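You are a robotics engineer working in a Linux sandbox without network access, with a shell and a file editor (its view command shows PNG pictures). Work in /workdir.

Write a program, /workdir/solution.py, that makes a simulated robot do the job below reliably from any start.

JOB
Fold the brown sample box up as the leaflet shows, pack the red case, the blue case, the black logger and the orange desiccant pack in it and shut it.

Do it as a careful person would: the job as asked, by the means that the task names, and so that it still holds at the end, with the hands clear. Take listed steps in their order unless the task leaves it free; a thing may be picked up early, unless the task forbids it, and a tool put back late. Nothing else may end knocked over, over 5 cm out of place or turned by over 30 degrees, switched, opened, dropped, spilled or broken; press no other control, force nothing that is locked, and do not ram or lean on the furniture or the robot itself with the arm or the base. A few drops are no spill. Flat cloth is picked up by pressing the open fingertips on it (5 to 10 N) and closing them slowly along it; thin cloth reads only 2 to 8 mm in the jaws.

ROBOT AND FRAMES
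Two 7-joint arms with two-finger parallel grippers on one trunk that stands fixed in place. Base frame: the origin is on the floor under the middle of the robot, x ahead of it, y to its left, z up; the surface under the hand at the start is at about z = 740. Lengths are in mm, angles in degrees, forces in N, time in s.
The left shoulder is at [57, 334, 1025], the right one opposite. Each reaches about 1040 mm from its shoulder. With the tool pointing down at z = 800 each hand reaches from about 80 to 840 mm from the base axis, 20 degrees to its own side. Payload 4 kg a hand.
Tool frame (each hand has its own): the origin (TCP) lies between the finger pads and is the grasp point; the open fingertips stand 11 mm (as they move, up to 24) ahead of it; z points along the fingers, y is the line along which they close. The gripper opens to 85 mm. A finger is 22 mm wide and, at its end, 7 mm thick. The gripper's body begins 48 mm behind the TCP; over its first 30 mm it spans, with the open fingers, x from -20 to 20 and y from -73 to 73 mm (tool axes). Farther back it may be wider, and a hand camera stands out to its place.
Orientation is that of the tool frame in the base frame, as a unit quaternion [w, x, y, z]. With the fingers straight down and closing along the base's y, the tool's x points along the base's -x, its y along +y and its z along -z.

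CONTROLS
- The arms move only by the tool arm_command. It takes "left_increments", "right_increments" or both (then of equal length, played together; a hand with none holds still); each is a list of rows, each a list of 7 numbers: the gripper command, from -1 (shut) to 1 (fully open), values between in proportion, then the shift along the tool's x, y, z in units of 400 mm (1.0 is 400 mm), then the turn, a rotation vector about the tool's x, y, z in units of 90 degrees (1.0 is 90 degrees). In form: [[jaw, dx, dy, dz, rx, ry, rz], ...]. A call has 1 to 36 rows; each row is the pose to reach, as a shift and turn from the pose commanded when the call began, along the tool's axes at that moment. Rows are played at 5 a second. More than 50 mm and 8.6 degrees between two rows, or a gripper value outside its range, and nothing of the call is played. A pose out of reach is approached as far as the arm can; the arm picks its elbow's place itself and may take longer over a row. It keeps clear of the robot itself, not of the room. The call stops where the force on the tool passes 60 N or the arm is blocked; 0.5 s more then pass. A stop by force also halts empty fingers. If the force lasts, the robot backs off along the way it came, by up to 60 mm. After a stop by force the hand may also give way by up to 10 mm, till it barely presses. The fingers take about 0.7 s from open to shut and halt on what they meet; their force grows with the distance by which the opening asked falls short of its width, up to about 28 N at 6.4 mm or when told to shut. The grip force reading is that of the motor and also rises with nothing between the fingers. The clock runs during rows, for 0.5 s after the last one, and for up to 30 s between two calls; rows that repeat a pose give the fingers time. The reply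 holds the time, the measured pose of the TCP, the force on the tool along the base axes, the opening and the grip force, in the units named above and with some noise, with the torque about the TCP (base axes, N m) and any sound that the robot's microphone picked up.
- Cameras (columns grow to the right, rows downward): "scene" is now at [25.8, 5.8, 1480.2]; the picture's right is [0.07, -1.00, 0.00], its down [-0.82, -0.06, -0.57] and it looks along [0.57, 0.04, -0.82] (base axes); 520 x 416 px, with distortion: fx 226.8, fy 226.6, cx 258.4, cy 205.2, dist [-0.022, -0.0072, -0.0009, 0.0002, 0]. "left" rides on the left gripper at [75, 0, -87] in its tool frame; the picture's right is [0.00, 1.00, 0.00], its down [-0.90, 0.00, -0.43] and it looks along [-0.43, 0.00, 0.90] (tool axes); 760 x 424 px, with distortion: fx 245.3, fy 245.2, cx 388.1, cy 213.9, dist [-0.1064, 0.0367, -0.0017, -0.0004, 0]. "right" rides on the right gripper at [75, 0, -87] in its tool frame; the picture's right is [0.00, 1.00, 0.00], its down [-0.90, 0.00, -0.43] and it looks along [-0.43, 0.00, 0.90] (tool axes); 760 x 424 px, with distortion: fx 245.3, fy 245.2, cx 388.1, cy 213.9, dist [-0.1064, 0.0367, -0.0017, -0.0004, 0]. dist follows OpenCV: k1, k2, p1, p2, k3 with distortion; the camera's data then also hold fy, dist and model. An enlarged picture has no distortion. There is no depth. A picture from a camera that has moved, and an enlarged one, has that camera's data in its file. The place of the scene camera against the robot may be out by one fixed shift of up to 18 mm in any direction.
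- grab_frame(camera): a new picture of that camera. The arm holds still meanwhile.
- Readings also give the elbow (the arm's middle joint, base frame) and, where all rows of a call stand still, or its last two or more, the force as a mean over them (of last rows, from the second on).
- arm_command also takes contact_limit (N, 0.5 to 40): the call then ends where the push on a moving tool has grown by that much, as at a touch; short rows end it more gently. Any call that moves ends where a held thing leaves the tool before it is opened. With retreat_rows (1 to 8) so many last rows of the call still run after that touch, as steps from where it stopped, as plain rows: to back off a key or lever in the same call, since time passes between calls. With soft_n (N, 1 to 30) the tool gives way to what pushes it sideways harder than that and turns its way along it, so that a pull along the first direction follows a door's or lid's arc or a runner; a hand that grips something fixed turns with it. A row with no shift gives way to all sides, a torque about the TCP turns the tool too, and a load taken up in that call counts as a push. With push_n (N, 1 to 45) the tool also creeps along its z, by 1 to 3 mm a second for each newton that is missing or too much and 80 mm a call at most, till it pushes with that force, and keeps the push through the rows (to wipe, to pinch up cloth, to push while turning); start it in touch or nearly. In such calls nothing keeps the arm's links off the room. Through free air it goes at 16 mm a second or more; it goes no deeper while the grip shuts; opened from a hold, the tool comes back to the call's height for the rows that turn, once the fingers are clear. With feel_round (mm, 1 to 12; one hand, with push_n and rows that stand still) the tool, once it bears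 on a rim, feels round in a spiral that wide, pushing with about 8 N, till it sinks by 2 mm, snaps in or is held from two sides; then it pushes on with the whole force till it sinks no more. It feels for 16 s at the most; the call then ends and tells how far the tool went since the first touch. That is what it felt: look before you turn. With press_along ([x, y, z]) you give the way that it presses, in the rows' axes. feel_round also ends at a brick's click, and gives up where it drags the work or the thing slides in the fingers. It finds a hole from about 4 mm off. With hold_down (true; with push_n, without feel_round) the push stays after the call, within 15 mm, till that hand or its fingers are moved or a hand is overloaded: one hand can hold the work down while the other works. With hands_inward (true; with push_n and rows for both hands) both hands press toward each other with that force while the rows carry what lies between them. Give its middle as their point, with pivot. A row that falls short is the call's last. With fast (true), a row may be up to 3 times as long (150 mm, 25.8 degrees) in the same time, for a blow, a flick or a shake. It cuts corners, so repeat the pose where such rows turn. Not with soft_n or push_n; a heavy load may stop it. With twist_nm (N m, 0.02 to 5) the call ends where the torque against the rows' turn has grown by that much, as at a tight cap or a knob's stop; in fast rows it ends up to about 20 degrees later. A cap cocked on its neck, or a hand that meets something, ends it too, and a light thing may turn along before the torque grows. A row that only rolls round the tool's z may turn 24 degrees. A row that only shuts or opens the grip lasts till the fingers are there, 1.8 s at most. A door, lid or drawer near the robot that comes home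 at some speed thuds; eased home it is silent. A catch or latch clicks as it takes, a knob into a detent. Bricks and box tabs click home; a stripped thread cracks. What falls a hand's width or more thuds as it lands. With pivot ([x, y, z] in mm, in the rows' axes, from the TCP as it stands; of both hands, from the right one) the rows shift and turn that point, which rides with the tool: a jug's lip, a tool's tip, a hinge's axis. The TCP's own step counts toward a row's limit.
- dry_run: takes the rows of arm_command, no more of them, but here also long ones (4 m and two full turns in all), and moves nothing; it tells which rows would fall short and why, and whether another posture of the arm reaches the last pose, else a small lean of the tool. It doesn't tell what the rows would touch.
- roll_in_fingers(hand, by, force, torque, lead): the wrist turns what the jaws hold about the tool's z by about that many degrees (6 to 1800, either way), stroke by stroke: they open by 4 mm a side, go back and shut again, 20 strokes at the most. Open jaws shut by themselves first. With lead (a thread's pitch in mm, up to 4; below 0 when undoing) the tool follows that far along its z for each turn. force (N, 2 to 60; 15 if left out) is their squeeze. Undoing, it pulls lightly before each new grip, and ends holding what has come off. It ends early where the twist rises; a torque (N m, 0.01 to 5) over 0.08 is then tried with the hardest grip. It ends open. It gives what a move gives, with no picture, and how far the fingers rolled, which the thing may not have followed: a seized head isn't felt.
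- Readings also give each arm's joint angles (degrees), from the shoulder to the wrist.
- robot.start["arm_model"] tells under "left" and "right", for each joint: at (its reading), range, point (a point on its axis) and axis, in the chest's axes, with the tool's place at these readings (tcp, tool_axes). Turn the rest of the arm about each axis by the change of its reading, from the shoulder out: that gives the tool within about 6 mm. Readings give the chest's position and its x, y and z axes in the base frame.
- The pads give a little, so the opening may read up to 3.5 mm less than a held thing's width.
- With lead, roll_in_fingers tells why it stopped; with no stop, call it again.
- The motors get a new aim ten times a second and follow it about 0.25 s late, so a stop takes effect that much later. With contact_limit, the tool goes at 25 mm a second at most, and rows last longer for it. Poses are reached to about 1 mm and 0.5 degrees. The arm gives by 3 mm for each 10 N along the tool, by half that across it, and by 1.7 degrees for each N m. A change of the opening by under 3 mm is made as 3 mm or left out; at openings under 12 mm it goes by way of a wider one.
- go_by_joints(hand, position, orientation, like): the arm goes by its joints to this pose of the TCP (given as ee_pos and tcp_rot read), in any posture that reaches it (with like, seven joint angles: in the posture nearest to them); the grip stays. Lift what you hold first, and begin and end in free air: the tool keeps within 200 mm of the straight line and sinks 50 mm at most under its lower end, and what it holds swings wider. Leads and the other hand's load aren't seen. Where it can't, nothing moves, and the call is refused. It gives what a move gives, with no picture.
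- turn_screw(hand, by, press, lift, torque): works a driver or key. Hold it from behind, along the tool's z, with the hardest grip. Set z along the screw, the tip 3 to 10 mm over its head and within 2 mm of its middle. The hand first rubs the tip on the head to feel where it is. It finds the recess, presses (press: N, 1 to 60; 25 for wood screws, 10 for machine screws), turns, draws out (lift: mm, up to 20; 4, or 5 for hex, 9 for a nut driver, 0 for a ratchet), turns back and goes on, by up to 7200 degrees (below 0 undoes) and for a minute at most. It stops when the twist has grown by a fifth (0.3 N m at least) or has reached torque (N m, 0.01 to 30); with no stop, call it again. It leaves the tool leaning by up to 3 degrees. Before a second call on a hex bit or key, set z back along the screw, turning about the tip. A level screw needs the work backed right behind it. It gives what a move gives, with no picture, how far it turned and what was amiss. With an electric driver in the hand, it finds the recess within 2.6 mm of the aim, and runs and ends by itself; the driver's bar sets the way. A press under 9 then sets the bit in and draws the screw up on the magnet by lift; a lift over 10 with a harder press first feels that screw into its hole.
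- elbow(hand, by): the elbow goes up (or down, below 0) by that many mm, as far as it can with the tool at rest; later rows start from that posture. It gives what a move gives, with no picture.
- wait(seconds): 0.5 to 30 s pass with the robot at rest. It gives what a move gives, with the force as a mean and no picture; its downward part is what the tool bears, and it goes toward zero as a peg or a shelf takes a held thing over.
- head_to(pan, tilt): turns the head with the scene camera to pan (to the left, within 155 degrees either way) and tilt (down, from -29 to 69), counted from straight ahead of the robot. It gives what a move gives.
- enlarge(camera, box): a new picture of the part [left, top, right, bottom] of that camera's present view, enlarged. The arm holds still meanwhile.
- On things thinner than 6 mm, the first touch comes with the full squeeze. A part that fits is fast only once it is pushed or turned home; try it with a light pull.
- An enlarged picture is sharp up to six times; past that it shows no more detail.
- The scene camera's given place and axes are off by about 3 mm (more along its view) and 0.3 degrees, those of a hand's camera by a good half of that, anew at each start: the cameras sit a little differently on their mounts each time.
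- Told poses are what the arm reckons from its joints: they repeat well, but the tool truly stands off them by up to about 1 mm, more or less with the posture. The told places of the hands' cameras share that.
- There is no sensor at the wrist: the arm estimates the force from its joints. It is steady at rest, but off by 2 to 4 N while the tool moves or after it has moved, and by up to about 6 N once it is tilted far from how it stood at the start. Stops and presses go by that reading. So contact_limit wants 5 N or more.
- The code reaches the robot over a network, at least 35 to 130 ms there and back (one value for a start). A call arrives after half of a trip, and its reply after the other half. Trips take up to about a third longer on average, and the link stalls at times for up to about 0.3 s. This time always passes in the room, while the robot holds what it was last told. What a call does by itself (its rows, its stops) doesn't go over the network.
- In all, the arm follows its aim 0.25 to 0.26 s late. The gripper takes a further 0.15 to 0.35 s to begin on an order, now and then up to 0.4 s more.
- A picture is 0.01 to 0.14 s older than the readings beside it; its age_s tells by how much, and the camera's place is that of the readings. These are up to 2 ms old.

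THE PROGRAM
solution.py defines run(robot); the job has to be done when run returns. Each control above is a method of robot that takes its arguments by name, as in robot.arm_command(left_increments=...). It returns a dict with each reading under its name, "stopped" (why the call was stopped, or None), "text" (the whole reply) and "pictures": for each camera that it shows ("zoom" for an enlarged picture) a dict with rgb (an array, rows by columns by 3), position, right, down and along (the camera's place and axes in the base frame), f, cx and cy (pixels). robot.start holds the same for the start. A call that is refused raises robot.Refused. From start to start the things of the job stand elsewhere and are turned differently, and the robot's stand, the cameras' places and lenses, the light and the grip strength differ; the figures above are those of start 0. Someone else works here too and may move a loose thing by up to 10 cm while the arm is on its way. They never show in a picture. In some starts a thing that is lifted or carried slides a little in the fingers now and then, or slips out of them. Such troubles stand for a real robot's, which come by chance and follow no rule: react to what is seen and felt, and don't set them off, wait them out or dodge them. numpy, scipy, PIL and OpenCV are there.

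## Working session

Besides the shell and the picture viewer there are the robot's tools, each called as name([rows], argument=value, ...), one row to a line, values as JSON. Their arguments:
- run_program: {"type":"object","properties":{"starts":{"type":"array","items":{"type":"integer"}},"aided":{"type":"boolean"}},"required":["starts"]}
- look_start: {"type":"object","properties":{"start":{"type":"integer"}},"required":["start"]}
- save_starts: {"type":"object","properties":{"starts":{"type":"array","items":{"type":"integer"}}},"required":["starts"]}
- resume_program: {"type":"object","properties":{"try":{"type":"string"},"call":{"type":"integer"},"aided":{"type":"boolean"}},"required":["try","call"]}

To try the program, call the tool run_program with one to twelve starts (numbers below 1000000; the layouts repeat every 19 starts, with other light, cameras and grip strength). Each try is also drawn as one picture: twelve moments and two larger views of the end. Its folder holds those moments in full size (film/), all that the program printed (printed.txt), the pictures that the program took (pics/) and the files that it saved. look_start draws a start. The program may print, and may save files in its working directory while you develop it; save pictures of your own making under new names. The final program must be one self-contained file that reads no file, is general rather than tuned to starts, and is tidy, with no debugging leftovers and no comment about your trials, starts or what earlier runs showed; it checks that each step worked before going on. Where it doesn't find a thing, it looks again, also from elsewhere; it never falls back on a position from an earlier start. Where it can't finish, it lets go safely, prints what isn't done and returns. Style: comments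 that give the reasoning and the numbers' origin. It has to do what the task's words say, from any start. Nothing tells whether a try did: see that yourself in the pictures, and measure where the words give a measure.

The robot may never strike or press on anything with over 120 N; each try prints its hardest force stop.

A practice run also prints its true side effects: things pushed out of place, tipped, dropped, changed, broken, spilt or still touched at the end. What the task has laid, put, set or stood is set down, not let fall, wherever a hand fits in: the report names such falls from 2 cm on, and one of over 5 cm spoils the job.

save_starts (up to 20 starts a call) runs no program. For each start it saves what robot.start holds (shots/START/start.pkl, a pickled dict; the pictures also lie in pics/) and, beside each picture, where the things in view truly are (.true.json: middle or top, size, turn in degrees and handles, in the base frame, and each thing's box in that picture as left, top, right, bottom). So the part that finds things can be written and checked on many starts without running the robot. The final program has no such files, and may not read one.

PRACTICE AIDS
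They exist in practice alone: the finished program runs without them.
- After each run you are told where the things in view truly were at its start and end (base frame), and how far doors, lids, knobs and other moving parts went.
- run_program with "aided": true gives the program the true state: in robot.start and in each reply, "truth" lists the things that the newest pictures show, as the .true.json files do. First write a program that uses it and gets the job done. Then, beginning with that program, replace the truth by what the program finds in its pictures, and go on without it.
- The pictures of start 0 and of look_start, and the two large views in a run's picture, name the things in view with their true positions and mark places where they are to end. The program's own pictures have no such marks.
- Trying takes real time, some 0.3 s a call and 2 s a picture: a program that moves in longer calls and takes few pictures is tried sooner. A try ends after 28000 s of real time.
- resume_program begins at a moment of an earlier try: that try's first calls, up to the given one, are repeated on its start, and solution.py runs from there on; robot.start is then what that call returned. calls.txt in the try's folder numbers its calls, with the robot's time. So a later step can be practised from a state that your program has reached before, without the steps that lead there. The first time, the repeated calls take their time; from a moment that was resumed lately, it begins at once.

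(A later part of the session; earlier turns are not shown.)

```bash
cd /workdir && ls && cat lib.py && cat steps.py && cat exp.py && cat mk.sh out.sh sheet.py rect.py
```

```text
exp.py
lib.py
mk.sh
out.sh
pics
rect.py
runs
sheet.py
shots
solution.py
start0
steps.py
tab.py
top.py
v
import numpy as np, cv2
from scipy.spatial.transform import Rotation as Rot
np.set_printoptions(suppress=True,precision=1,linewidth=200)
def quat(q): return Rot.from_quat([q[1],q[2],q[3],q[0]]).as_matrix()
def rot(axis,deg):
    a=np.array({'x':(1,0,0),'y':(0,1,0),'z':(0,0,1)}[axis] if isinstance(axis,str) else axis,float)
    return Rot.from_rotvec(a/np.linalg.norm(a)*deg,degrees=True).as_matrix()
DOWN=np.diag([-1.,1,-1])
def T(p=(0,0,0),R=np.eye(3)):
    M=np.eye(4);M[:3,:3]=R;M[:3,3]=p;return M
inv=np.linalg.inv
def lean(lu,lv,spin=0):
    """wrist leans toward (lu,lv) by that many degrees"""
    a=np.hypot(lu,lv)
    R=rot((-lv,lu,0),a) if a>1e-9 else np.eye(3)
    return R@rot('z',spin)@DOWN
class Rig:
    def __init__(s,robot):
        s.r=robot;s.st=robot.start;s.truth={};s.note(robot.start)
        s.cmd={h:s.meas(h) for h in('left','right')}
        s.jaw={h:(1. if s.st[h+'_opening']>80 else -1.) for h in s.cmd}
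        s.B=np.eye(4);s.n=0
    def note(s,r):
        if 'left_ee_pos' in r: s.st=r
        s.fresh=[]
        for t in r.get('truth') or []:
            k=t['name'].replace('brown sample box','').strip() or 'box'
            s.truth[k]=t;s.fresh.append(k)
        return r
    def call(s,name,**k):
        s.n+=1
        return s.note(getattr(s.r,name)(**k))
    def meas(s,h): return T(s.st[h+'_ee_pos'],quat(s.st[h+'_tcp_rot']))
    def F(s,h): return np.array(s.st[h+'_wrist_force'])@s.B[:3,:3]
    def truebox(s):
        b=s.truth['box'];s.B=T([b['centre'][0],b['centre'][1],740],rot('z',b['yaw']+180))
    def tip(s,p,R,off=(0,0,24)):
        return s.B@T(p,R)@T(-np.array(off,float))
    def tipnow(s,h,off=(0,0,24)): return (inv(s.B)@s.meas(h)@T(off))[:3,3]
    def move(s,left=None,right=None,jaw={},mm=40,deg=7,**k):
        paths={h:([p] if isinstance(p,np.ndarray) else list(p)) for h,p in(('left',left),('right',right)) if p is not None}
        s.jaw.update(jaw)
        n=max(map(len,paths.values()));rows={h:[] for h in paths};last={h:s.cmd[h] for h in paths}
        for i in range(n):
            seg={}
            for h,p in paths.items():
                b=p[min(i,len(p)-1)];a=last[h]
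                seg[h]=(a,b[:3,3]-a[:3,3],Rot.from_matrix(a[:3,:3].T@b[:3,:3]).as_rotvec(degrees=True));last[h]=b
            m=max(1,int(np.ceil(max(max(np.linalg.norm(d)/mm,np.linalg.norm(w)/deg) for a,d,w in seg.values())-1e-6)))
            for h,(a,d,w) in seg.items():
                rows[h]+=[T(a[:3,3]+d*j/m,a[:3,:3]@Rot.from_rotvec(w*j/m,degrees=True).as_matrix()) for j in range(1,m+1)]
        N=len(next(iter(rows.values())));i=0
        while i<N:
            j=min(N,i+36)
            for h in rows:
                for q in range(i,j):
                    if Rot.from_matrix(s.cmd[h][:3,:3].T@rows[h][q][:3,:3]).magnitude()>2.9: j=min(j,q);break
            a={}
            for h in rows:
                D=[inv(s.cmd[h])@M for M in rows[h][i:j]]
                a[h+'_increments']=[[s.jaw[h],*(d[:3,3]/400).tolist(),*(Rot.from_matrix(d[:3,:3]).as_rotvec(degrees=True)/90).tolist()] for d in D]
            r=s.call('arm_command',**a,**k)
            extra=[l for l in r['text'].split('\n') if not l.startswith(('left_','right_','clock','chest','head pan','left joints','right joints','stops so far'))]
            if extra: print('   !',s.n,str(extra).replace('the commanded pose is now the measured one','')[:220])
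            if r['stopped']:
                for h in rows: s.cmd[h]=s.meas(h)
                if 'left the tool' in r['stopped'] and k.pop('again',True):
                    return s.move(**{h:rows[h][-1] for h in rows},mm=mm,deg=deg,**k)
                return r
            for h in rows: s.cmd[h]=s.meas(h) if h+' hand out of reach' in r['text'] and np.linalg.norm(s.meas(h)[:3,3]-rows[h][j-1][:3,3])>3 else rows[h][j-1]
            if j<N and any(np.abs(s.cmd[h]-rows[h][j-1]).max()>0 for h in rows): raise SystemExit('out of reach')
            i=j
        return r
    def show(s,tag,parts=None,hs=None):
        o=f'{s.n} {tag}:'
        for h in hs or s.cmd:
            e=s.B[:3,:3].T@(s.meas(h)[:3,3]-s.cmd[h][:3,3])
            o+=f' {h[0].upper()}{s.tipnow(h)} e{e} F{s.F(h)}'
        ab=lambda k:''.join(w[0] for w in k.split()) if ' ' in k else k
        o+=' | '+' '.join(f"{ab(k)}={s.truth[k]['now']:.0f}" for k in sorted(s.fresh) if 'now' in s.truth[k] and (parts is None or ab(k) in parts))
        if 'box' in s.fresh and not hs:
            b=s.truth['box'];o+=f" box{b['centre']}{b['yaw']} t{b['tilt']}"
        print(o)
    def pic(s,c='scene'): return s.call('grab_frame',camera=c)['pictures'][c]
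    def zoom(s,p=(0,0,20),half=200,c='scene'):
        cam=s.campic.get(c) if hasattr(s,'campic') else None
        if cam is None or c!='scene':
            cam=s.pic(c);s.campic={c:cam}
        d=(s.B@np.r_[p,1])[:3]-cam['position'];z=d@cam['along']
        x=cam['cx']+cam['f']*(d@cam['right'])/z;y=cam['cy']+cam['f']*(d@cam['down'])/z;w=half*cam['f']/z
        H,W=cam['rgb'].shape[:2]
        if not(0<x<W and 0<y<H): return None
        return s.call('enlarge',camera=c,box=[int(max(0,x-w)),int(max(0,y-w*H/W)),int(min(W,x+w)),int(min(H,y+w*H/W))])['pictures']['zoom']

def sind(a): return np.sin(np.radians(a))
def cosd(a): return np.cos(np.radians(a))
def reach(w): return 24-57.5*(0.995-np.sqrt(1-((w/2-5.8)/57.5)**2))
def jawcmd(w): return float(np.clip(w/42.5-1,-1,1))
SPIN0={'left':-50,'right':-320}
def split(h,R):
    up=-R[:,2];a=np.degrees(np.arccos(np.clip(up[2],-1,1)));n=np.hypot(*up[:2])
    l=up[:2]/n*a if n>1e-9 else np.zeros(2)
    S=lean(*l).T@R
    sp=-np.degrees(np.arctan2(S[1,0],S[0,0]))
    return np.r_[l,(sp-SPIN0[h])%360+SPIN0[h]]
def swing(h,A,Bm):
    a,b=split(h,A[:3,:3]),split(h,Bm[:3,:3]);n=int(np.abs(b-a).max()/30)+1
    return [T(A[:3,3]+(Bm[:3,3]-A[:3,3])*i/n,lean(*(a+(b-a)*i/n))) for i in range(1,n+1)]
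def raised(M,z):
    M=M.copy();M[2,3]=max(M[2,3],740+z);return M
OTHER={'left':'right','right':'left'}
def up(g,h,z=130):
    g.move(**{h:raised(raised(g.cmd[h],g.meas(h)[2,3]-740+5),z)})
    if np.linalg.norm(g.meas(h)[:3,3]-g.cmd[h][:3,3])>3:
        g.cmd[h]=g.meas(h)
def go(g,h,M,w=None,z=110,via=None):
    up(g,h,z)
    A=g.cmd[h];Bm=raised(M,z);path=[]
    if via is not None:
        for X in (A,Bm):
            X=inv(g.B)@X;X[1,3]=via;path.append(g.B@X)
        path=[path[0]]+swing(h,path[0],path[1])+[Bm]
    else: path=swing(h,A,Bm)
    g.move(**{h:path+[M]},jaw={} if w is None else {h:jawcmd(w)},mm=45,deg=8)
def park(g,h,z=130,v=260):
    s=1 if h=='left' else -1
    up(g,h,z)
    N=raised(g.cmd[h],220);N[:3,3]=(g.B@[0,s*v,220,1])[:3]
    g.move(**{h:[N]})
def hold(g,h,u,v,R,F=27,z=110):
    go(g,h,g.tip((u,v,15),R),0,z=z)
    g.f0={h:g.F(h)};z=-4
    for i in range(4):
        g.move(**{h:g.tip((u,v,z),R)},mm=6)
        f=g.F(h)[2]-g.f0[h][2];depth=g.meas(h)[2,3]-g.cmd[h][2,3]
        if f>F-3:break
        z-=min(16,(F-f)*depth/max(f,3))
    g.show('hold',[],[h]);g.truebox()
def brace(g,h,want,F=27):
    for i in range(3):
        d=np.r_[want,-F]+g.F(h)-g.f0[h]
        if np.abs(d).max()<2:break
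        M=g.cmd[h].copy();M[:3,3]+=g.B[:3,:3]@(d*[1,1,.5]).clip(-10,10);g.move(**{h:M},mm=4)
    g.show('brace',[],[h]);g.truebox()
def need(g,name,lo,hi=200):
    a=g.truth[name]['now']
    if not lo<=a<=hi:
        g.zoom((0,0,20),220);raise SystemExit(f'FAILED {name} {a} at call {g.n}')
def edge_off(g,R,d,w=0):
    """outer tip edge of the finger that faces direction d (box axes)"""
    return (0,(7+w/2)*np.sign(R[:,1]@d),reach(w) if w else 24)
class Fold:
    """finger poses in the plane across a hinge: x outward from the hinge, z up, t along it"""
    def __init__(s,g,h,o,out,spin,name):
        s.g,s.h,s.spin,s.name=g,h,spin,name;s.o=np.r_[o,0.];s.out=np.r_[out,0.]
    def Q(s,x,z,l=0,t=0,lt=0,w=0):
        al=np.array([abs(s.out[1]),abs(s.out[0]),0])
        R=lean(*(s.out*l+al*lt)[:2],s.spin)
        return s.g.tip(s.o+s.out*x+al*t+[0,0,z],R,edge_off(s.g,R,-s.out,w))
    def mv(s,p,**k): return s.g.move(**{s.h:p},**k)
    def S(s,t): s.g.show(t,s.name,[s.h])
    def crack(s,L,N,x0=0,mid=36,top=55,via=None,lt=0):
        g=s.g;w=22;l=14
        R=rot(s.out*np.sign(s.out.sum())*[1,-1,0],-lt)@lean(*(s.out*l)[:2],s.spin);off=(0,np.sign(R[:,1]@s.out)*w/2,reach(w))
        Q=lambda x,z:g.tip(s.o+s.out*(x+x0)+[0,0,z+7*abs(sind(lt))],R,off)
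        def now():
            p=g.tipnow(s.h,off)-s.o;return p@s.out-x0,p[2]-7*abs(sind(lt))
        go(g,s.h,Q(L+8,12),w,via=via)
        f0=g.F(s.h)@s.out
        s.mv(Q(L+7,-.5),mm=6);i=4
        for k in range(6):
            s.mv(Q(L-i,-.5+min(k,2)*.7),mm=2);f=g.F(s.h)@s.out-f0
            if f>N-1:break
            i+=min(12,(N-f)*.6)
        e,z0=now();d=e-(L-i);s.S(f'push i={i:.0f} d={d:.1f} e={e:.1f} z={z0:.1f}')
        rho=L-d-.5
        P=lambda a:Q(e-L+rho*cosd(a),rho*sind(a))
        for a0,a1 in ((0,mid),(mid,top)):
            s.mv([P(a) for a in np.linspace(a0,a1,6)[1:]],mm=2)
            x,z=now();x-=e-L;s.S(f'psi{a1} r={np.hypot(x,z):.1f} a={np.degrees(np.arctan2(z,x)):.0f}')
        g.call('wait',seconds=5)
        s.mv([Q(e-L+x+6,z+6),Q(L+14,z+12)],mm=6);s.S('rest')
        g.truebox()
    def lift(s,L,a0=20,lt=0):
        s.mv([s.Q(L+14,L,10,0,lt)]*3,jaw={s.h:-1},mm=10)
        def P(a): return s.Q(L*cosd(a)-4,max(3,L*sind(a)-7),10,0,lt)
        s.mv([s.Q(L+8,max(3,L*sind(a0)-7),10,0,lt)]+[P(a) for a in np.linspace(a0,90,12)],mm=6);s.S('top')
    def over(s,L,peak,t=0,lt=0):
        r=L-7
        P=lambda th:s.Q(r*cosd(th)-.0*sind(th),1.5+r*sind(th),10,t*min(1,(th-85)/15),lt*min(1,(th-85)/15))
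        s.mv([P(a) for a in np.linspace(95,peak,10)],mm=6);s.S('peak')
        s.g.call('wait',seconds=8)
        s.mv([P(a) for a in np.linspace(peak,100,5)]+[s.Q(25,r+3,10,t,lt),s.Q(30,L+20,10,t,lt)],mm=8);s.S('rest')
SIDE={'left':1,'right':-1}
def swap(g,h,v,l=20,F=27):
    park(g,OTHER[h]);g.truebox()
    hold(g,h,0,v,lean(0,SIDE[h]*l,SIDE[h]*270),F)
def side(g,h,su):
    sv=SIDE[h];n='right side' if su<0 else 'left side'
    swap(g,OTHER[h],-sv*10)
    brace(g,OTHER[h],(su*5,0))
    f=Fold(g,h,(su*91.5,-sv*5),(su,0),sv*270,[n[0]+'s'])
    f.crack(48.5,14,via=sv*150);need(g,n,12);f.lift(48.5);f.over(48.5,126,sv*50,sv*10);need(g,n,65)
def sides(g):
    side(g,'left',-1);side(g,'right',1)
def ear(g,h,su,sv,peak=148,z=9):
    spin={'left':270,'right':-270}[h];r=44 if sv>0 else 40
    name=('l' if su>0 else 'r')+('f' if sv>0 else 'b')+'e'
    def P(a,gap=0,z=z):
        d=np.array([-su*sind(a),sv*cosd(a),0]);n=np.array([su*cosd(a),sv*sind(a),0])
        half=7*abs(n[0])+10*abs(n[1])
        return g.tip(np.array([su*93,sv*78.3,z])+d*r+n*(1.5+half+gap),lean(n[0]*(15 if su>0 or n[0]>0 else 0),sv*(15 if su>0 else 30),spin))
    g.truebox()
    go(g,h,P(0,45),0,via=sv*150)
    nm=[name,name[0]+'s']
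    g.move(**{h:[P(a) for a in np.linspace(0,peak,12)]},mm=6);g.show('peak',nm,[h])
    g.call('wait',seconds=8)
    g.move(**{h:[P(a) for a in np.linspace(peak,70,5)]+[P(70,5,75)]},mm=8);g.show('rest',nm,[h])
    need(g,('left' if su>0 else 'right')+(' front' if sv>0 else ' back')+' ear',70)
def back_ears(g):
    ear(g,'right',1,-1);ear(g,'right',-1,-1)
def front_ears(g):
    swap(g,'right',-35,22)
    ear(g,'left',1,1);ear(g,'left',-1,1)
def front(g):
    f=Fold(g,'left',(0,81.5),(0,1),180,['fw','wt','iw','rs','ls','rfe','lfe'])
    brace(g,'right',(0,5))
    f.crack(50.3,14,51.5,40,62);g.zoom((0,60,30),170)
    f.lift(101.8,8);need(g,'front wall',70)
    g.zoom((0,60,30),170)
    f.mv([f.Q(45,88,10)],mm=10);f.S('off')
    w=46
    f.mv([f.Q(75,80,10,w=w)],jaw={'left':jawcmd(w)},mm=10);f.S('open')
    f.mv([f.Q(30,88,10,w=w),f.Q(0,94,10,w=w)],mm=6);f.S('up')
    r=46
    for th in (120,150,180):
        f.mv([f.Q(r*cosd(a),50+r*sind(a)+1,(180-a)/9,w=w) for a in np.linspace(th-25,th,6)],mm=5);f.S(f'th{th}')
    g.zoom((0,60,30),170)
    for w,z in ((46,35),(36,35),(36,24),(24,24),(24,15)):
        f.mv(g.tip((0,85-w/2,z),lean(0,0,180),(0,0,reach(w))),jaw={'left':jawcmd(w)},mm=3);f.S(f'w{w} z{z}')
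    g.zoom((0,60,30),170)
    f.mv([g.tip((0,78,15),lean(0,0,180))]*5,jaw={'left':-1},mm=3);f.S(f'shut {g.st["left_opening"]}')
    f.mv([g.tip((0,78,15),lean(0,0,180))]*3,jaw={'left':jawcmd(30)},mm=3);f.S('open')
    up(g,'left');f.S('up')
    g.zoom((0,60,30),170)
def run(robot):
    g=Rig(robot);g.truebox()
    g.call('head_to',pan=-18,tilt=58);g.pic()
    try:
      for step in (sides,back_ears,front_ears,front):
        print('=====',step.__name__,g.n);step(g);g.zoom((0,0,20),220)
    except SystemExit as e: print(e)
    print(g.n)
cat lib.py steps.py exp.py > solution.py
#!/bin/bash
r=$(ls -d runs/* | tail -1); cut -c1-260 $r/printed.txt | head -${1:-100}
import sys,glob,cv2,numpy as np,os
runs=sorted(glob.glob('runs/*'))
r=runs[-1]
a=sys.argv[1:]
if a and a[0].startswith('r'): r=glob.glob(f'runs/{int(a[0][1:]):03d}_*')[0];a=a[1:]
f=[x for x in sorted(glob.glob(r+'/pics/*.png')) if not os.path.basename(x).startswith('000')]
if a and a[0].isalpha(): f=[x for x in f if a[0] in os.path.basename(x)];a=a[1:]
if a: f=f[int(a[0]):int(a[1]) if len(a)>1 else None]
ims=[]
for x in f:
    im=cv2.imread(x);s=min(520/im.shape[1],416/im.shape[0]) if len(f)>4 else min(760/im.shape[1],608/im.shape[0])
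    im=cv2.resize(im,None,fx=s,fy=s,interpolation=cv2.INTER_AREA if s<1 else cv2.INTER_CUBIC);cv2.putText(im,os.path.basename(x)[:-4],(4,16),0,.55,(0,255,255),2);ims.append(im)
H=max(i.shape[0] for i in ims);W=max(i.shape[1] for i in ims);n=3 if len(f)>4 else min(2,len(f))
out=np.zeros((H*((len(ims)+n-1)//n),W*n,3),np.uint8)
for k,i in enumerate(ims): out[k//n*H:k//n*H+i.shape[0],k%n*W:k%n*W+i.shape[1]]=i
cv2.imwrite('v/a.png',out);print(r,len(f))
import cv2,numpy as np,json,glob
def load(f):
    c=json.load(open(f[:-4]+'.json')); c['rgb']=cv2.imread(f)[...,::-1].copy(); return c
def proj(c,P):
    d=np.asarray(P,float)-np.array(c['position'])
    z=d@np.array(c['along']);x=d@np.array(c['right'])/z;y=d@np.array(c['down'])/z
    if c.get('dist') is not None:
        k1,k2,p1,p2,k3=c['dist'];r=x*x+y*y;g=1+k1*r+k2*r*r+k3*r**3
        x,y=x*g+2*p1*x*y+p2*(r+2*x*x),y*g+p1*(r+2*y*y)+2*p2*x*y
    return np.stack([c['f']*x+c['cx'],c.get('fy',c['f'])*y+c['cy']],-1)
```

View /workdir/start0/pics/000_scene.png

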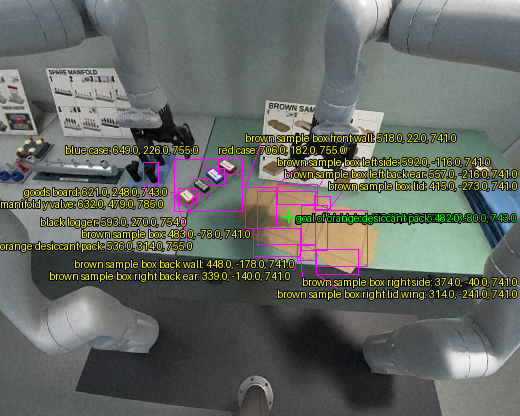

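```bash
cd /workdir && ls runs/024* runs/024*/pics v && tail -40 runs/024*/printed.txt | cut -c1-220 && sed -n 85,105p runs/024*/calls.txt | cut -c1-200 && python sheet.py zoom -4
```

```text
runs/024_start18:
calls.txt
film
film.png
pics
printed.txt
solution.py

runs/024_start18/pics:
000_left.json
000_left.png
000_right.json
000_right.png
000_scene.json
000_scene.png
002_scene.json
002_scene.png
072_scene.json
072_scene.png
073_zoom.json
073_zoom.png
088_zoom.json
088_zoom.png
109_zoom.json
109_zoom.png
122_zoom.json
122_zoom.png
127_zoom.json
127_zoom.png

v:
a.png
b.png
flat.png
===== sides 2
9 hold: R[  0.1 -10.2   5.6] e[ 0.1 -0.2 11.4] F[-6.5 -3.3 27.5] | 
12 brace: R[ -0.  -10.3   5.7] e[ 9.5  1.9 12.8] F[ 6.5  2.7 23.1] | 
20 push i=13 d=10.9 e=45.9 z=1.0: L[-126.6   -5.4    3.5] e[-10.3  -0.4   0. ] F[-15.3   0.1   5.6] | rs=0
21 psi36 r=47.4 a=24: L[-121.3   -5.2   21.9] e[-12.5  -0.3  -2.5] F[-16.   -0.3   1.6] | rs=23
22 psi55 r=47.2 a=43: L[-112.5   -5.4   34.8] e[-12.3  -0.5   1.8] F[-20.1   2.2   9.5] | rs=42
24 rest: L[-143.    -4.8   46.4] e[ 0.3  0.2 -0.7] F[ 0.7 -3.7  0.7] | rs=20
26 top: L[-96.2  -5.8  42.2] e[-1.8 -0.8  1.9] F[-3.3 -1.3  5. ] | rs=93
27 peak: L[-74.7  43.6  35.5] e[-0.6 -1.3  1.7] F[-2.9 -3.3  5. ] | rs=124
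29 rest: L[-128.7   44.6   66.9] e[-0.3 -0.3 -0.4] F[ 1.2 -0.5 -1.4] | rs=73
35 hold: L[0.9 9.6 6.4] e[ 0.8 -0.3 16.5] F[-8.3  4.2 26.6] | 
38 brace: L[-0.2 10.5  6.6] e[ 5.6 -7.2 19. ] F[ 1.9 -7.  24.5] | 
46 push i=14 d=6.6 e=41.5 z=2.0: R[122.3   5.7   4.5] e[6.  0.6 1. ] F[12.5  1.  -0.7] | ls=2
47 psi36 r=48.1 a=33: R[114.    5.7  28.9] e[6.1 0.6 1.9] F[10.6  0.2  0.4] | ls=33
48 psi55 r=48.4 a=51: R[104.4   5.9  40. ] e[6.2 0.9 3.5] F[11.1 -0.   4.8] | ls=51
50 rest: R[143.    5.7  51.6] e[-0.4  0.7 -0.6] F[ 0.1  0.9 -0.6] | ls=26
52 top: R[95.8  5.8 40. ] e[ 1.3  0.8 -0.2] F[ 3.4 -1.8 -0.9] | ls=98
53 peak: R[ 75.4 -42.4  36. ] e[1.2 2.5 2.2] F[2.6 0.8 2.8] | ls=122
55 rest: R[128.5 -43.6  67.8] e[0.  1.3 0.5] F[-0.7 -0.6  0.8] | ls=72
===== back_ears 57
60 peak: R[ 61.  -51.2   9.5] e[-0.1 -0.1  0.5] F[-1.4 -0.   0.1] | lbe=142 ls=64
62 rest: R[  61.3 -108.7   75.5] e[-0.3  0.5  0.5] F[-0.4  0.9 -0.8] | lbe=84 ls=64
65 peak: R[-60.5 -50.9   9.2] e[0.4 0.2 0.3] F[ 0.8 -2.1 -0.9] | rbe=137 rs=63
67 rest: R[ -61.6 -109.    74.9] e[-0.   0.2 -0.1] F[-0.7  0.5  1.1] | rbe=81 rs=63
===== front_ears 68
74 hold: R[  0.9 -34.3   6.1] e[ 0.8  0.7 11.8] F[-5.4 -0.4 28.1] | 
77 peak: L[58.9 48.1  8.5] e[ 0.   0.3 -0.5] F[-1.1 -3.   0.4] | lfe=141 ls=62
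79 rest: L[ 57.8 110.3  75.2] e[-0.2 -0.3  0.2] F[-0.1 -3.2  0.1] | lfe=83 ls=62
82 peak: L[-58.6  47.5   9.6] e[ 0.3 -0.4  0.7] F[ 1.2 -0.2  1.5] | rfe=138 rs=55
84 rest: L[-57.5 110.4  75.3] e[ 0.3 -0.1  0.2] F[-0.9 -2.2 -0.6] | rfe=82 rs=59
===== front 85
86 brace: R[  0.6 -33.8   6. ] e[ 5.9 -2.8 11.9] F[ 1.  -6.6 26.8] | 
92 push i=11 d=8.9 e=48.2 z=1.6: L[  1.6 170.5   4.1] e[1.6 8.6 0.6] F[-1.4 10.7  6.9] | fw=-0 iw=-0 lfe=83 ls=62 rs=59 wt=-0
93 psi40 r=50.2 a=31: L[  1.3 163.2  28.3] e[ 1.3 11.2 -0.6] F[-2.3 13.8  4.2] | fw=-0 iw=15 lfe=83 ls=62 rfe=82 rs=59 wt=15
94 psi62 r=49.7 a=56: L[  1.5 147.7  44. ] e[1.5 7.9 5.3] F[-3.  10.9 16.7] | fw=-0 iw=51 lfe=83 ls=62 rfe=82 rs=59 wt=9
96 rest: L[  0.4 186.2  55.8] e[ 0.4 -0.4 -0.4] F[ 2.  -2.7  1.5] | fw=-0 iw=28 lfe=83 ls=62 rs=59 wt=0
100 top: L[-0.1 84.1 93.4] e[-0.1 -0.3 -0.2] F[ 1.5 -1.7  1.2] | fw=-0 iw=28 lfe=83 ls=62 rfe=82 rs=59 wt=0
FAILED front wall -0.0 at call 101
101
85 233.5 s enlarge
86 234.5 s arm_command
87 236.0 s arm_command
88 239.5 s arm_command
89 240.7 s arm_command
90 242.5 s arm_command
91 243.7 s arm_command
92 244.5 s arm_command
93 248.1 s arm_command
94 250.6 s arm_command
95 256.2 s wait
96 258.8 s arm_command
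97 258.9 s enlarge
98 260.9 s arm_command
99 268.6 s arm_command
100 272.4 s arm_command
101 272.5 s enlarge
runs/024_start18 4
```

View /workdir/v/a.png

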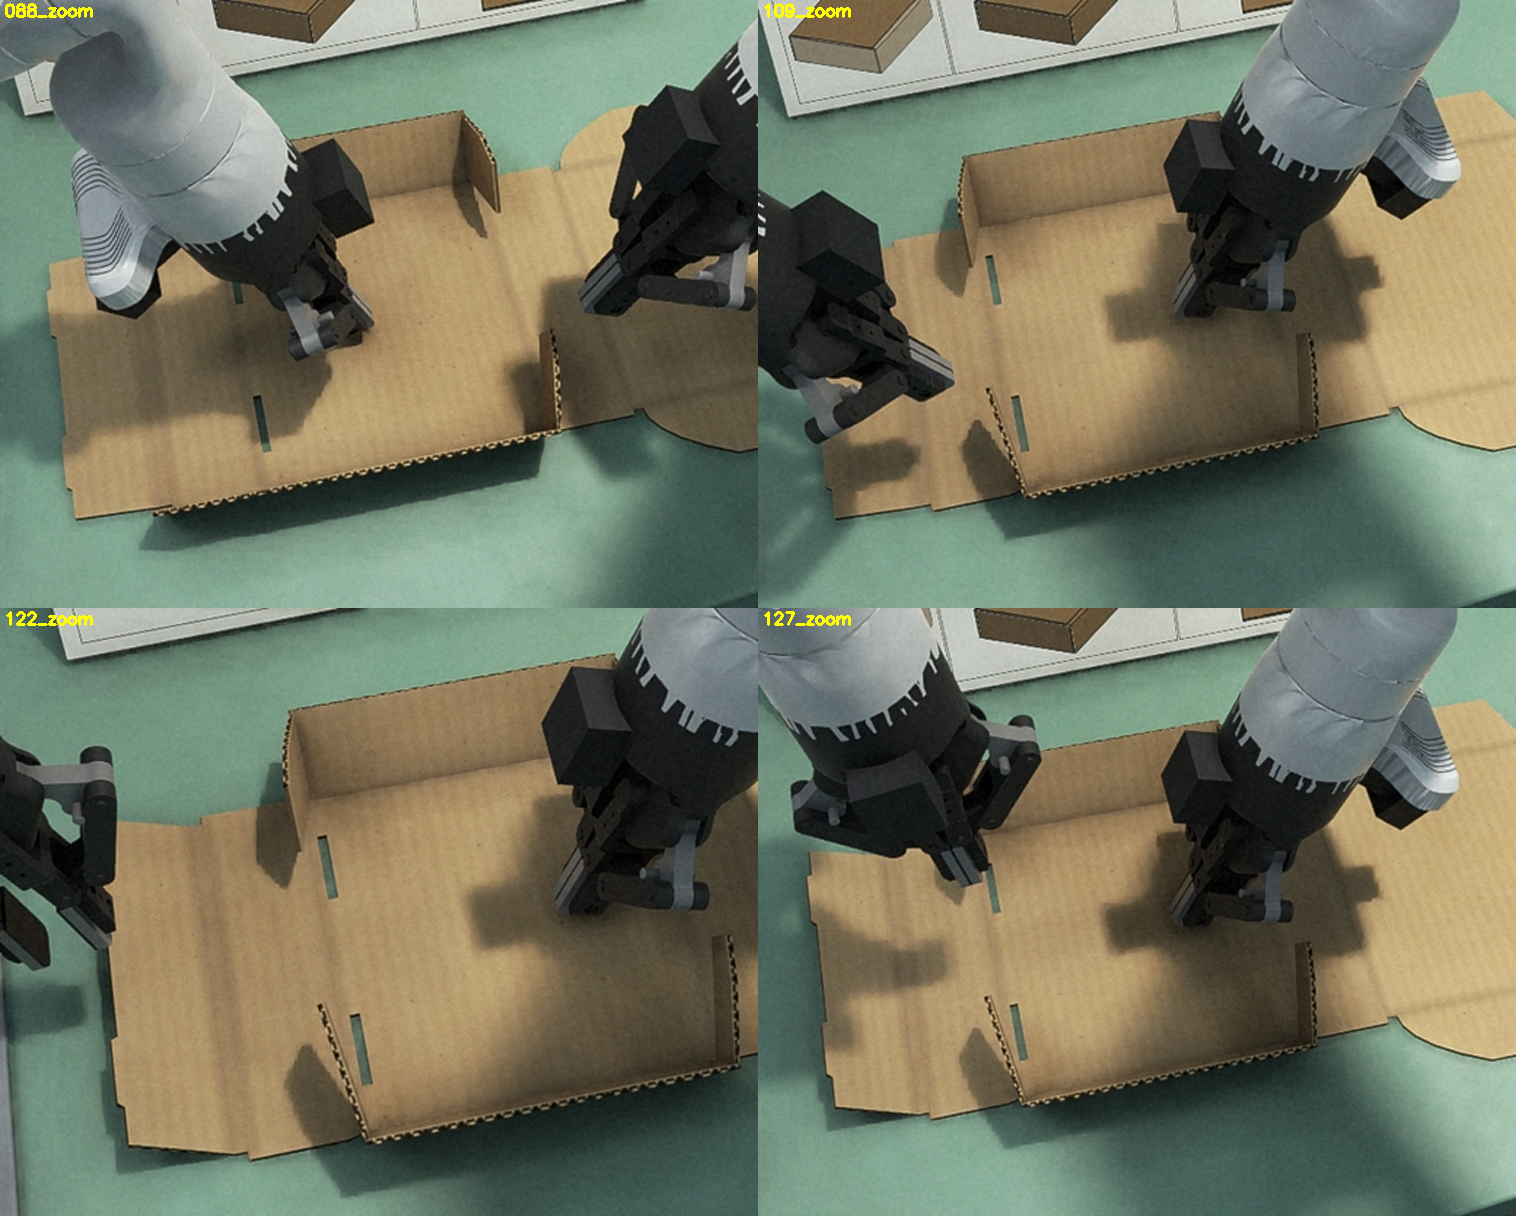

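```bash
cd /workdir && grep -E "(rs|ls|side)=1[3-9][0-9]" runs/*/printed.txt | cut -c1-260 | head -30; ls runs; grep -n "front" runs/023*/printed.txt runs/022*/printed.txt | head; tail -12 runs/023*/printed.txt | cut -c1-220
```

```text
runs/014_start18/printed.txt:12 peak155: R[-63.9   0.2  24. ] e[-4.3  0.2  9.4] F[-12.5  -1.5  21.6] | rs=144
runs/014_start18/printed.txt:14 peak180: R[-58.7   0.2  13.9] e[-2.5  0.1 16.8] F[-13.3  -6.3  35. ] | rs=161
runs/014_start18/printed.txt:16 peak180: R[-59.5   0.4  13. ] e[-3.1  0.3 15.9] F[-15.1  -4.2  35.1] | rs=161
runs/014_start18/printed.txt:17 held: R[-60.7   1.5  12.5] e[-3.9  1.4 15.5] F[-14.9  -2.6  37.8] | rs=162
002_start1
003_start1
004_start1
005_start1
006_start1
007_start1
008_start1
009_start1
010_start1
011_start1
012_start18
013_start18
014_start18
015_start18
016_start18
017_start18
018_start18
019_start18
020_start18
021_start18
022_start18
023_start18
024_start18
    ~~~~~~^^^^^^^^^^^^^^^^^^^^^^^^^^^^^^^^^^^^^^^^^^^^^^^^^^^
  File "solution.py", line 62, in move
    r=s.call('arm_command',**a,**k)
  File "solution.py", line 32, in call
    return s.note(getattr(s.r,name)(**k))
                  ~~~~~~~~~~~~~~~~~^^^^^
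           ~~~~~~~~~~~~^^
Refused: row 1 steps farther than a row can; nothing moved
```

```bash
cd /workdir && cat runs/014*/printed.txt | cut -c1-200; cat runs/015*/printed.txt | cut -c1-200 | head -40; python sheet.py r14 zoom
```

```text
1 peak65: R[-117.2   -1.    38.3] e[-3.7 -0.9  2.6] F[-8.1 -0.5  7.6] | rs=69
2 rest: R[-157.3   -0.7    7.7] e[-0.3 -0.6  0.9] F[ 0.1 -0.7  0.5] | rs=32
3 peak95: R[-93.   -1.1  42.1] e[-1.5 -1.   1.3] F[-1.2 -1.6  1.9] | rs=97
4 rest: R[-157.7   -0.2    7.2] e[-0.7 -0.2  0.4] F[ 1.   0.2 -0.1] | rs=48
5 peak95: R[-93.   -0.2  42.3] e[-1.5 -0.1  1.4] F[-3.3 -1.5  0.7] | rs=97
6 held: R[-92.8  -0.2  42.2] e[-1.3 -0.1  1.3] F[-3.  -1.5  0.5] | rs=98
7 rest: R[-157.5   -0.2    7.3] e[-0.5 -0.1  0.5] F[2.3 0.9 0.3] | rs=56
8 peak125: R[-72.9   0.4  34.3] e[-0.8  0.4  2.3] F[-1.9 -1.   4.3] | rs=126
9 rest: R[-157.8   -0.2    7.3] e[-0.9 -0.2  0.5] F[2.4 0.3 2.3] | rs=63
10 peak125: R[-72.9   0.5  34. ] e[-0.8  0.5  2. ] F[-3.9 -0.2  5.9] | rs=126
11 rest: R[-157.9   -0.8    7.2] e[-1.  -0.8  0.4] F[1.4 0.4 0.1] | rs=52
12 peak155: R[-63.9   0.2  24. ] e[-4.3  0.2  9.4] F[-12.5  -1.5  21.6] | rs=144
13 rest: R[-157.5   -0.6    7.1] e[-0.6 -0.6  0.3] F[-0.  -0.9  0.3] | rs=75
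14 peak180: R[-58.7   0.2  13.9] e[-2.5  0.1 16.8] F[-13.3  -6.3  35. ] | rs=161
15 rest: R[-157.4    0.     7.5] e[-0.5  0.   0.7] F[1.  1.  1.7] | rs=84
16 peak180: R[-59.5   0.4  13. ] e[-3.1  0.3 15.9] F[-15.1  -4.2  35.1] | rs=161
17 held: R[-60.7   1.5  12.5] e[-3.9  1.4 15.5] F[-14.9  -2.6  37.8] | rs=162
18 rest: R[-157.8   -0.3    7.2] e[-0.9 -0.3  0.4] F[ 2.7  2.2 -0.1] | rs=97
19 30s: R[-157.4   -0.1    7.6] e[-0.5 -0.1  0.8] F[ 2.7  2.3 -0.1] | rs=97
1 peak124 0: R[-75.3  -0.4  35. ] e[-0.8 -0.3  1.4] F[-2.   0.6  3.1] | rbe=0 rfe=0 rs=123
2 rest: R[-157.4   -0.7   41.4] e[-0.5 -0.7  0.6] F[-0.   1.5  0.3] | rbe=0 rfe=0 rs=62
3 10s: R[-157.2   -0.6   41.5] e[-0.3 -0.6  0.7] F[0.1 1.6 0.3] | rbe=0 rfe=0 rs=62
4 peak124 0: R[-75.6  -0.1  35.2] e[-1.1 -0.1  1.6] F[-1.   0.1  3.8] | rbe=0 rfe=0 rs=123
5 rest: R[-157.3   -0.2   41.6] e[-0.3 -0.2  0.8] F[-0.3 -0.8  0.7] | rbe=0 rfe=0 rs=66
6 10s: R[-157.1   -0.2   41.5] e[-0.1 -0.1  0.7] F[-0.4 -0.7  0.7] | rbe=0 rfe=0 rs=66
7 peak124 5: R[-75.   -0.1  34.9] e[-0.5 -0.1  1.3] F[-2.2  1.7  4.4] | rbe=0 rfe=0 rs=124
9 rest: R[-157.8   -0.9   41.4] e[-0.9 -0.8  0.6] F[ 1.4 -0.1  0.1] | rbe=0 rfe=0 rs=72
10 10s: R[-157.3   -0.7   41.3] e[-0.4 -0.7  0.5] F[ 1.4 -0.2  0.1] | rbe=0 rfe=0 rs=72
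11 peak124 15: R[-75.5  -0.4  34.7] e[-1.  -0.4  1.1] F[-2.2  2.9  2.1] | rbe=0 rfe=0 rs=124
13 rest: R[-157.2   -0.5   41.7] e[-0.3 -0.5  0.9] F[ 1.2 -0.6  0.5] | rbe=0 rfe=0 rs=73
14 10s: R[-157.    -0.4   41.5] e[-0.1 -0.3  0.7] F[ 1.2 -0.5  0.4] | rbe=0 rfe=0 rs=73
15 peak124 30: R[-75.2  -0.2  34.8] e[-0.7 -0.1  1.3] F[-4.5 -0.4  2.8] | rbe=0 rfe=0 rs=124
17 rest: R[-157.6   -0.3   41.5] e[-0.7 -0.3  0.7] F[ 0.7 -0.1  2.3] | rbe=0 rfe=0 rs=73
18 10s: R[-157.6   -0.2   41.4] e[-0.6 -0.2  0.6] F[ 0.6 -0.1  2.3] | rbe=0 rfe=0 rs=73
19 peak124 60: R[-75.1  -0.3  34.5] e[-0.6 -0.3  0.9] F[-2.4  0.9  3.2] | rbe=0 rfe=0 rs=124
22 rest: R[-157.8   -0.7   41.1] e[-0.9 -0.6  0.3] F[ 1.8 -0.9  1.6] | rbe=0 rfe=0 rs=74
23 10s: R[-157.6   -0.7   40.9] e[-0.7 -0.7  0.1] F[ 1.8 -0.7  1.6] | rbe=0 rfe=0 rs=74
24 peak124 120: R[-75.   -0.4  34.3] e[-0.5 -0.4  0.7] F[-2.   3.   4.9] | rbe=0 rfe=0 rs=124
29 rest: R[-157.2   -0.2   41.2] e[-0.2 -0.2  0.4] F[ 2.1  0.5 -1.2] | rbe=0 rfe=0 rs=74
30 10s: R[-156.8   -0.3   41. ] e[ 0.1 -0.2  0.2] F[ 2.   0.6 -1.1] | rbe=0 rfe=0 rs=74
31 peak124 0: R[-75.2  -0.5  34.6] e[-0.7 -0.4  1. ] F[-2.8  0.   2. ] | rbe=0 rfe=0 rs=123
32 rest: R[-157.2   -0.6   41.6] e[-0.3 -0.6  0.8] F[2.3 2.1 0. ] | rbe=0 rfe=0 rs=74
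33 10s: R[-157.1   -0.5   41.5] e[-0.2 -0.5  0.7] F[ 2.3  2.2 -0.1] | rbe=0 rfe=0 rs=74Traceback (most recent call last):
  File "/workdir/sheet.py", line 13, in <module>
    H=max(i.shape[0] for i in ims);W=max(i.shape[1] for i in ims);n=3 if len(f)>4 else min(2,len(f))
ValueError: max() iterable argument is empty
```

View /workdir/v/a.png

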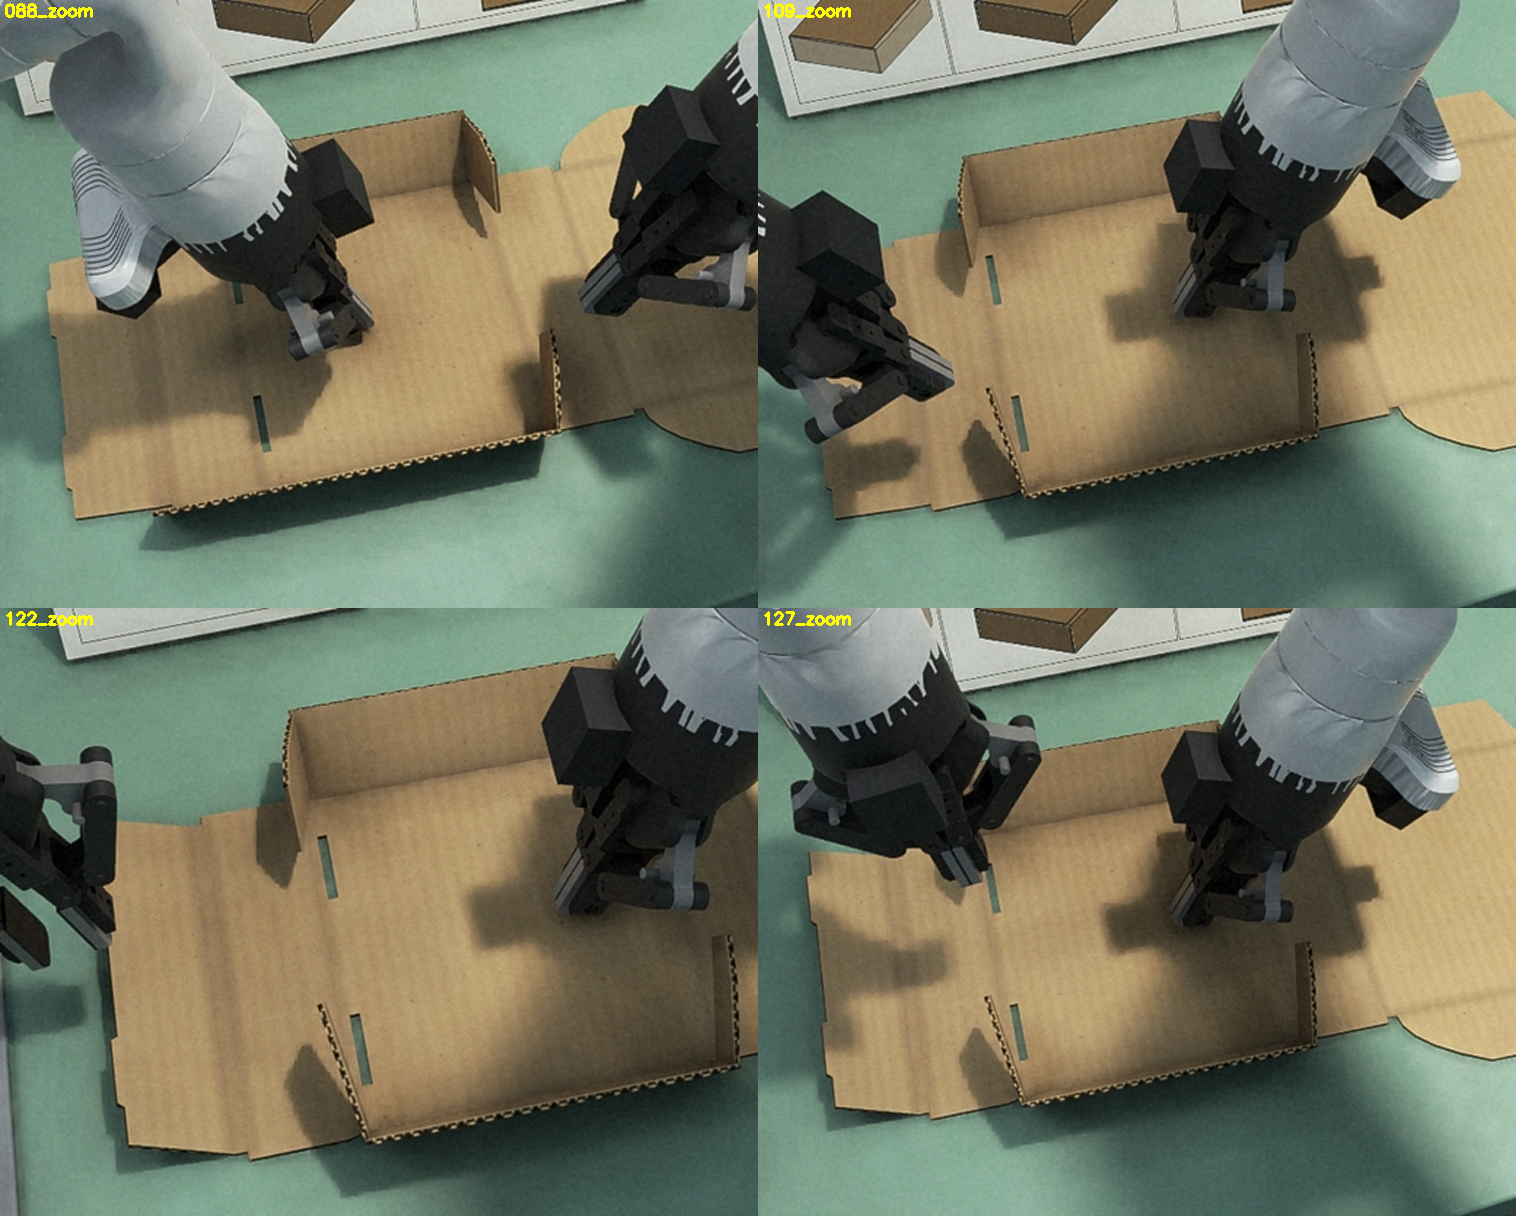

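```bash
cd /workdir && ls runs/014*/film runs/014*/pics; python -c "
import cv2
im=cv2.imread('runs/014_start18/film.png');print(im.shape)
h=im.shape[0];cv2.imwrite('v/b.png',im[int(h*.55):])"
```

```text
runs/014_start18/film:
00_0s.png
01_15s.png
02_21s.png
03_32s.png
04_37s.png
05_53s.png
06_77s.png
07_94s.png
08_103s.png
09_121s.png
10_142s.png
11_177s.png
(1000, 1280, 3)ls: cannot access 'runs/014*/pics': No such file or directory
```

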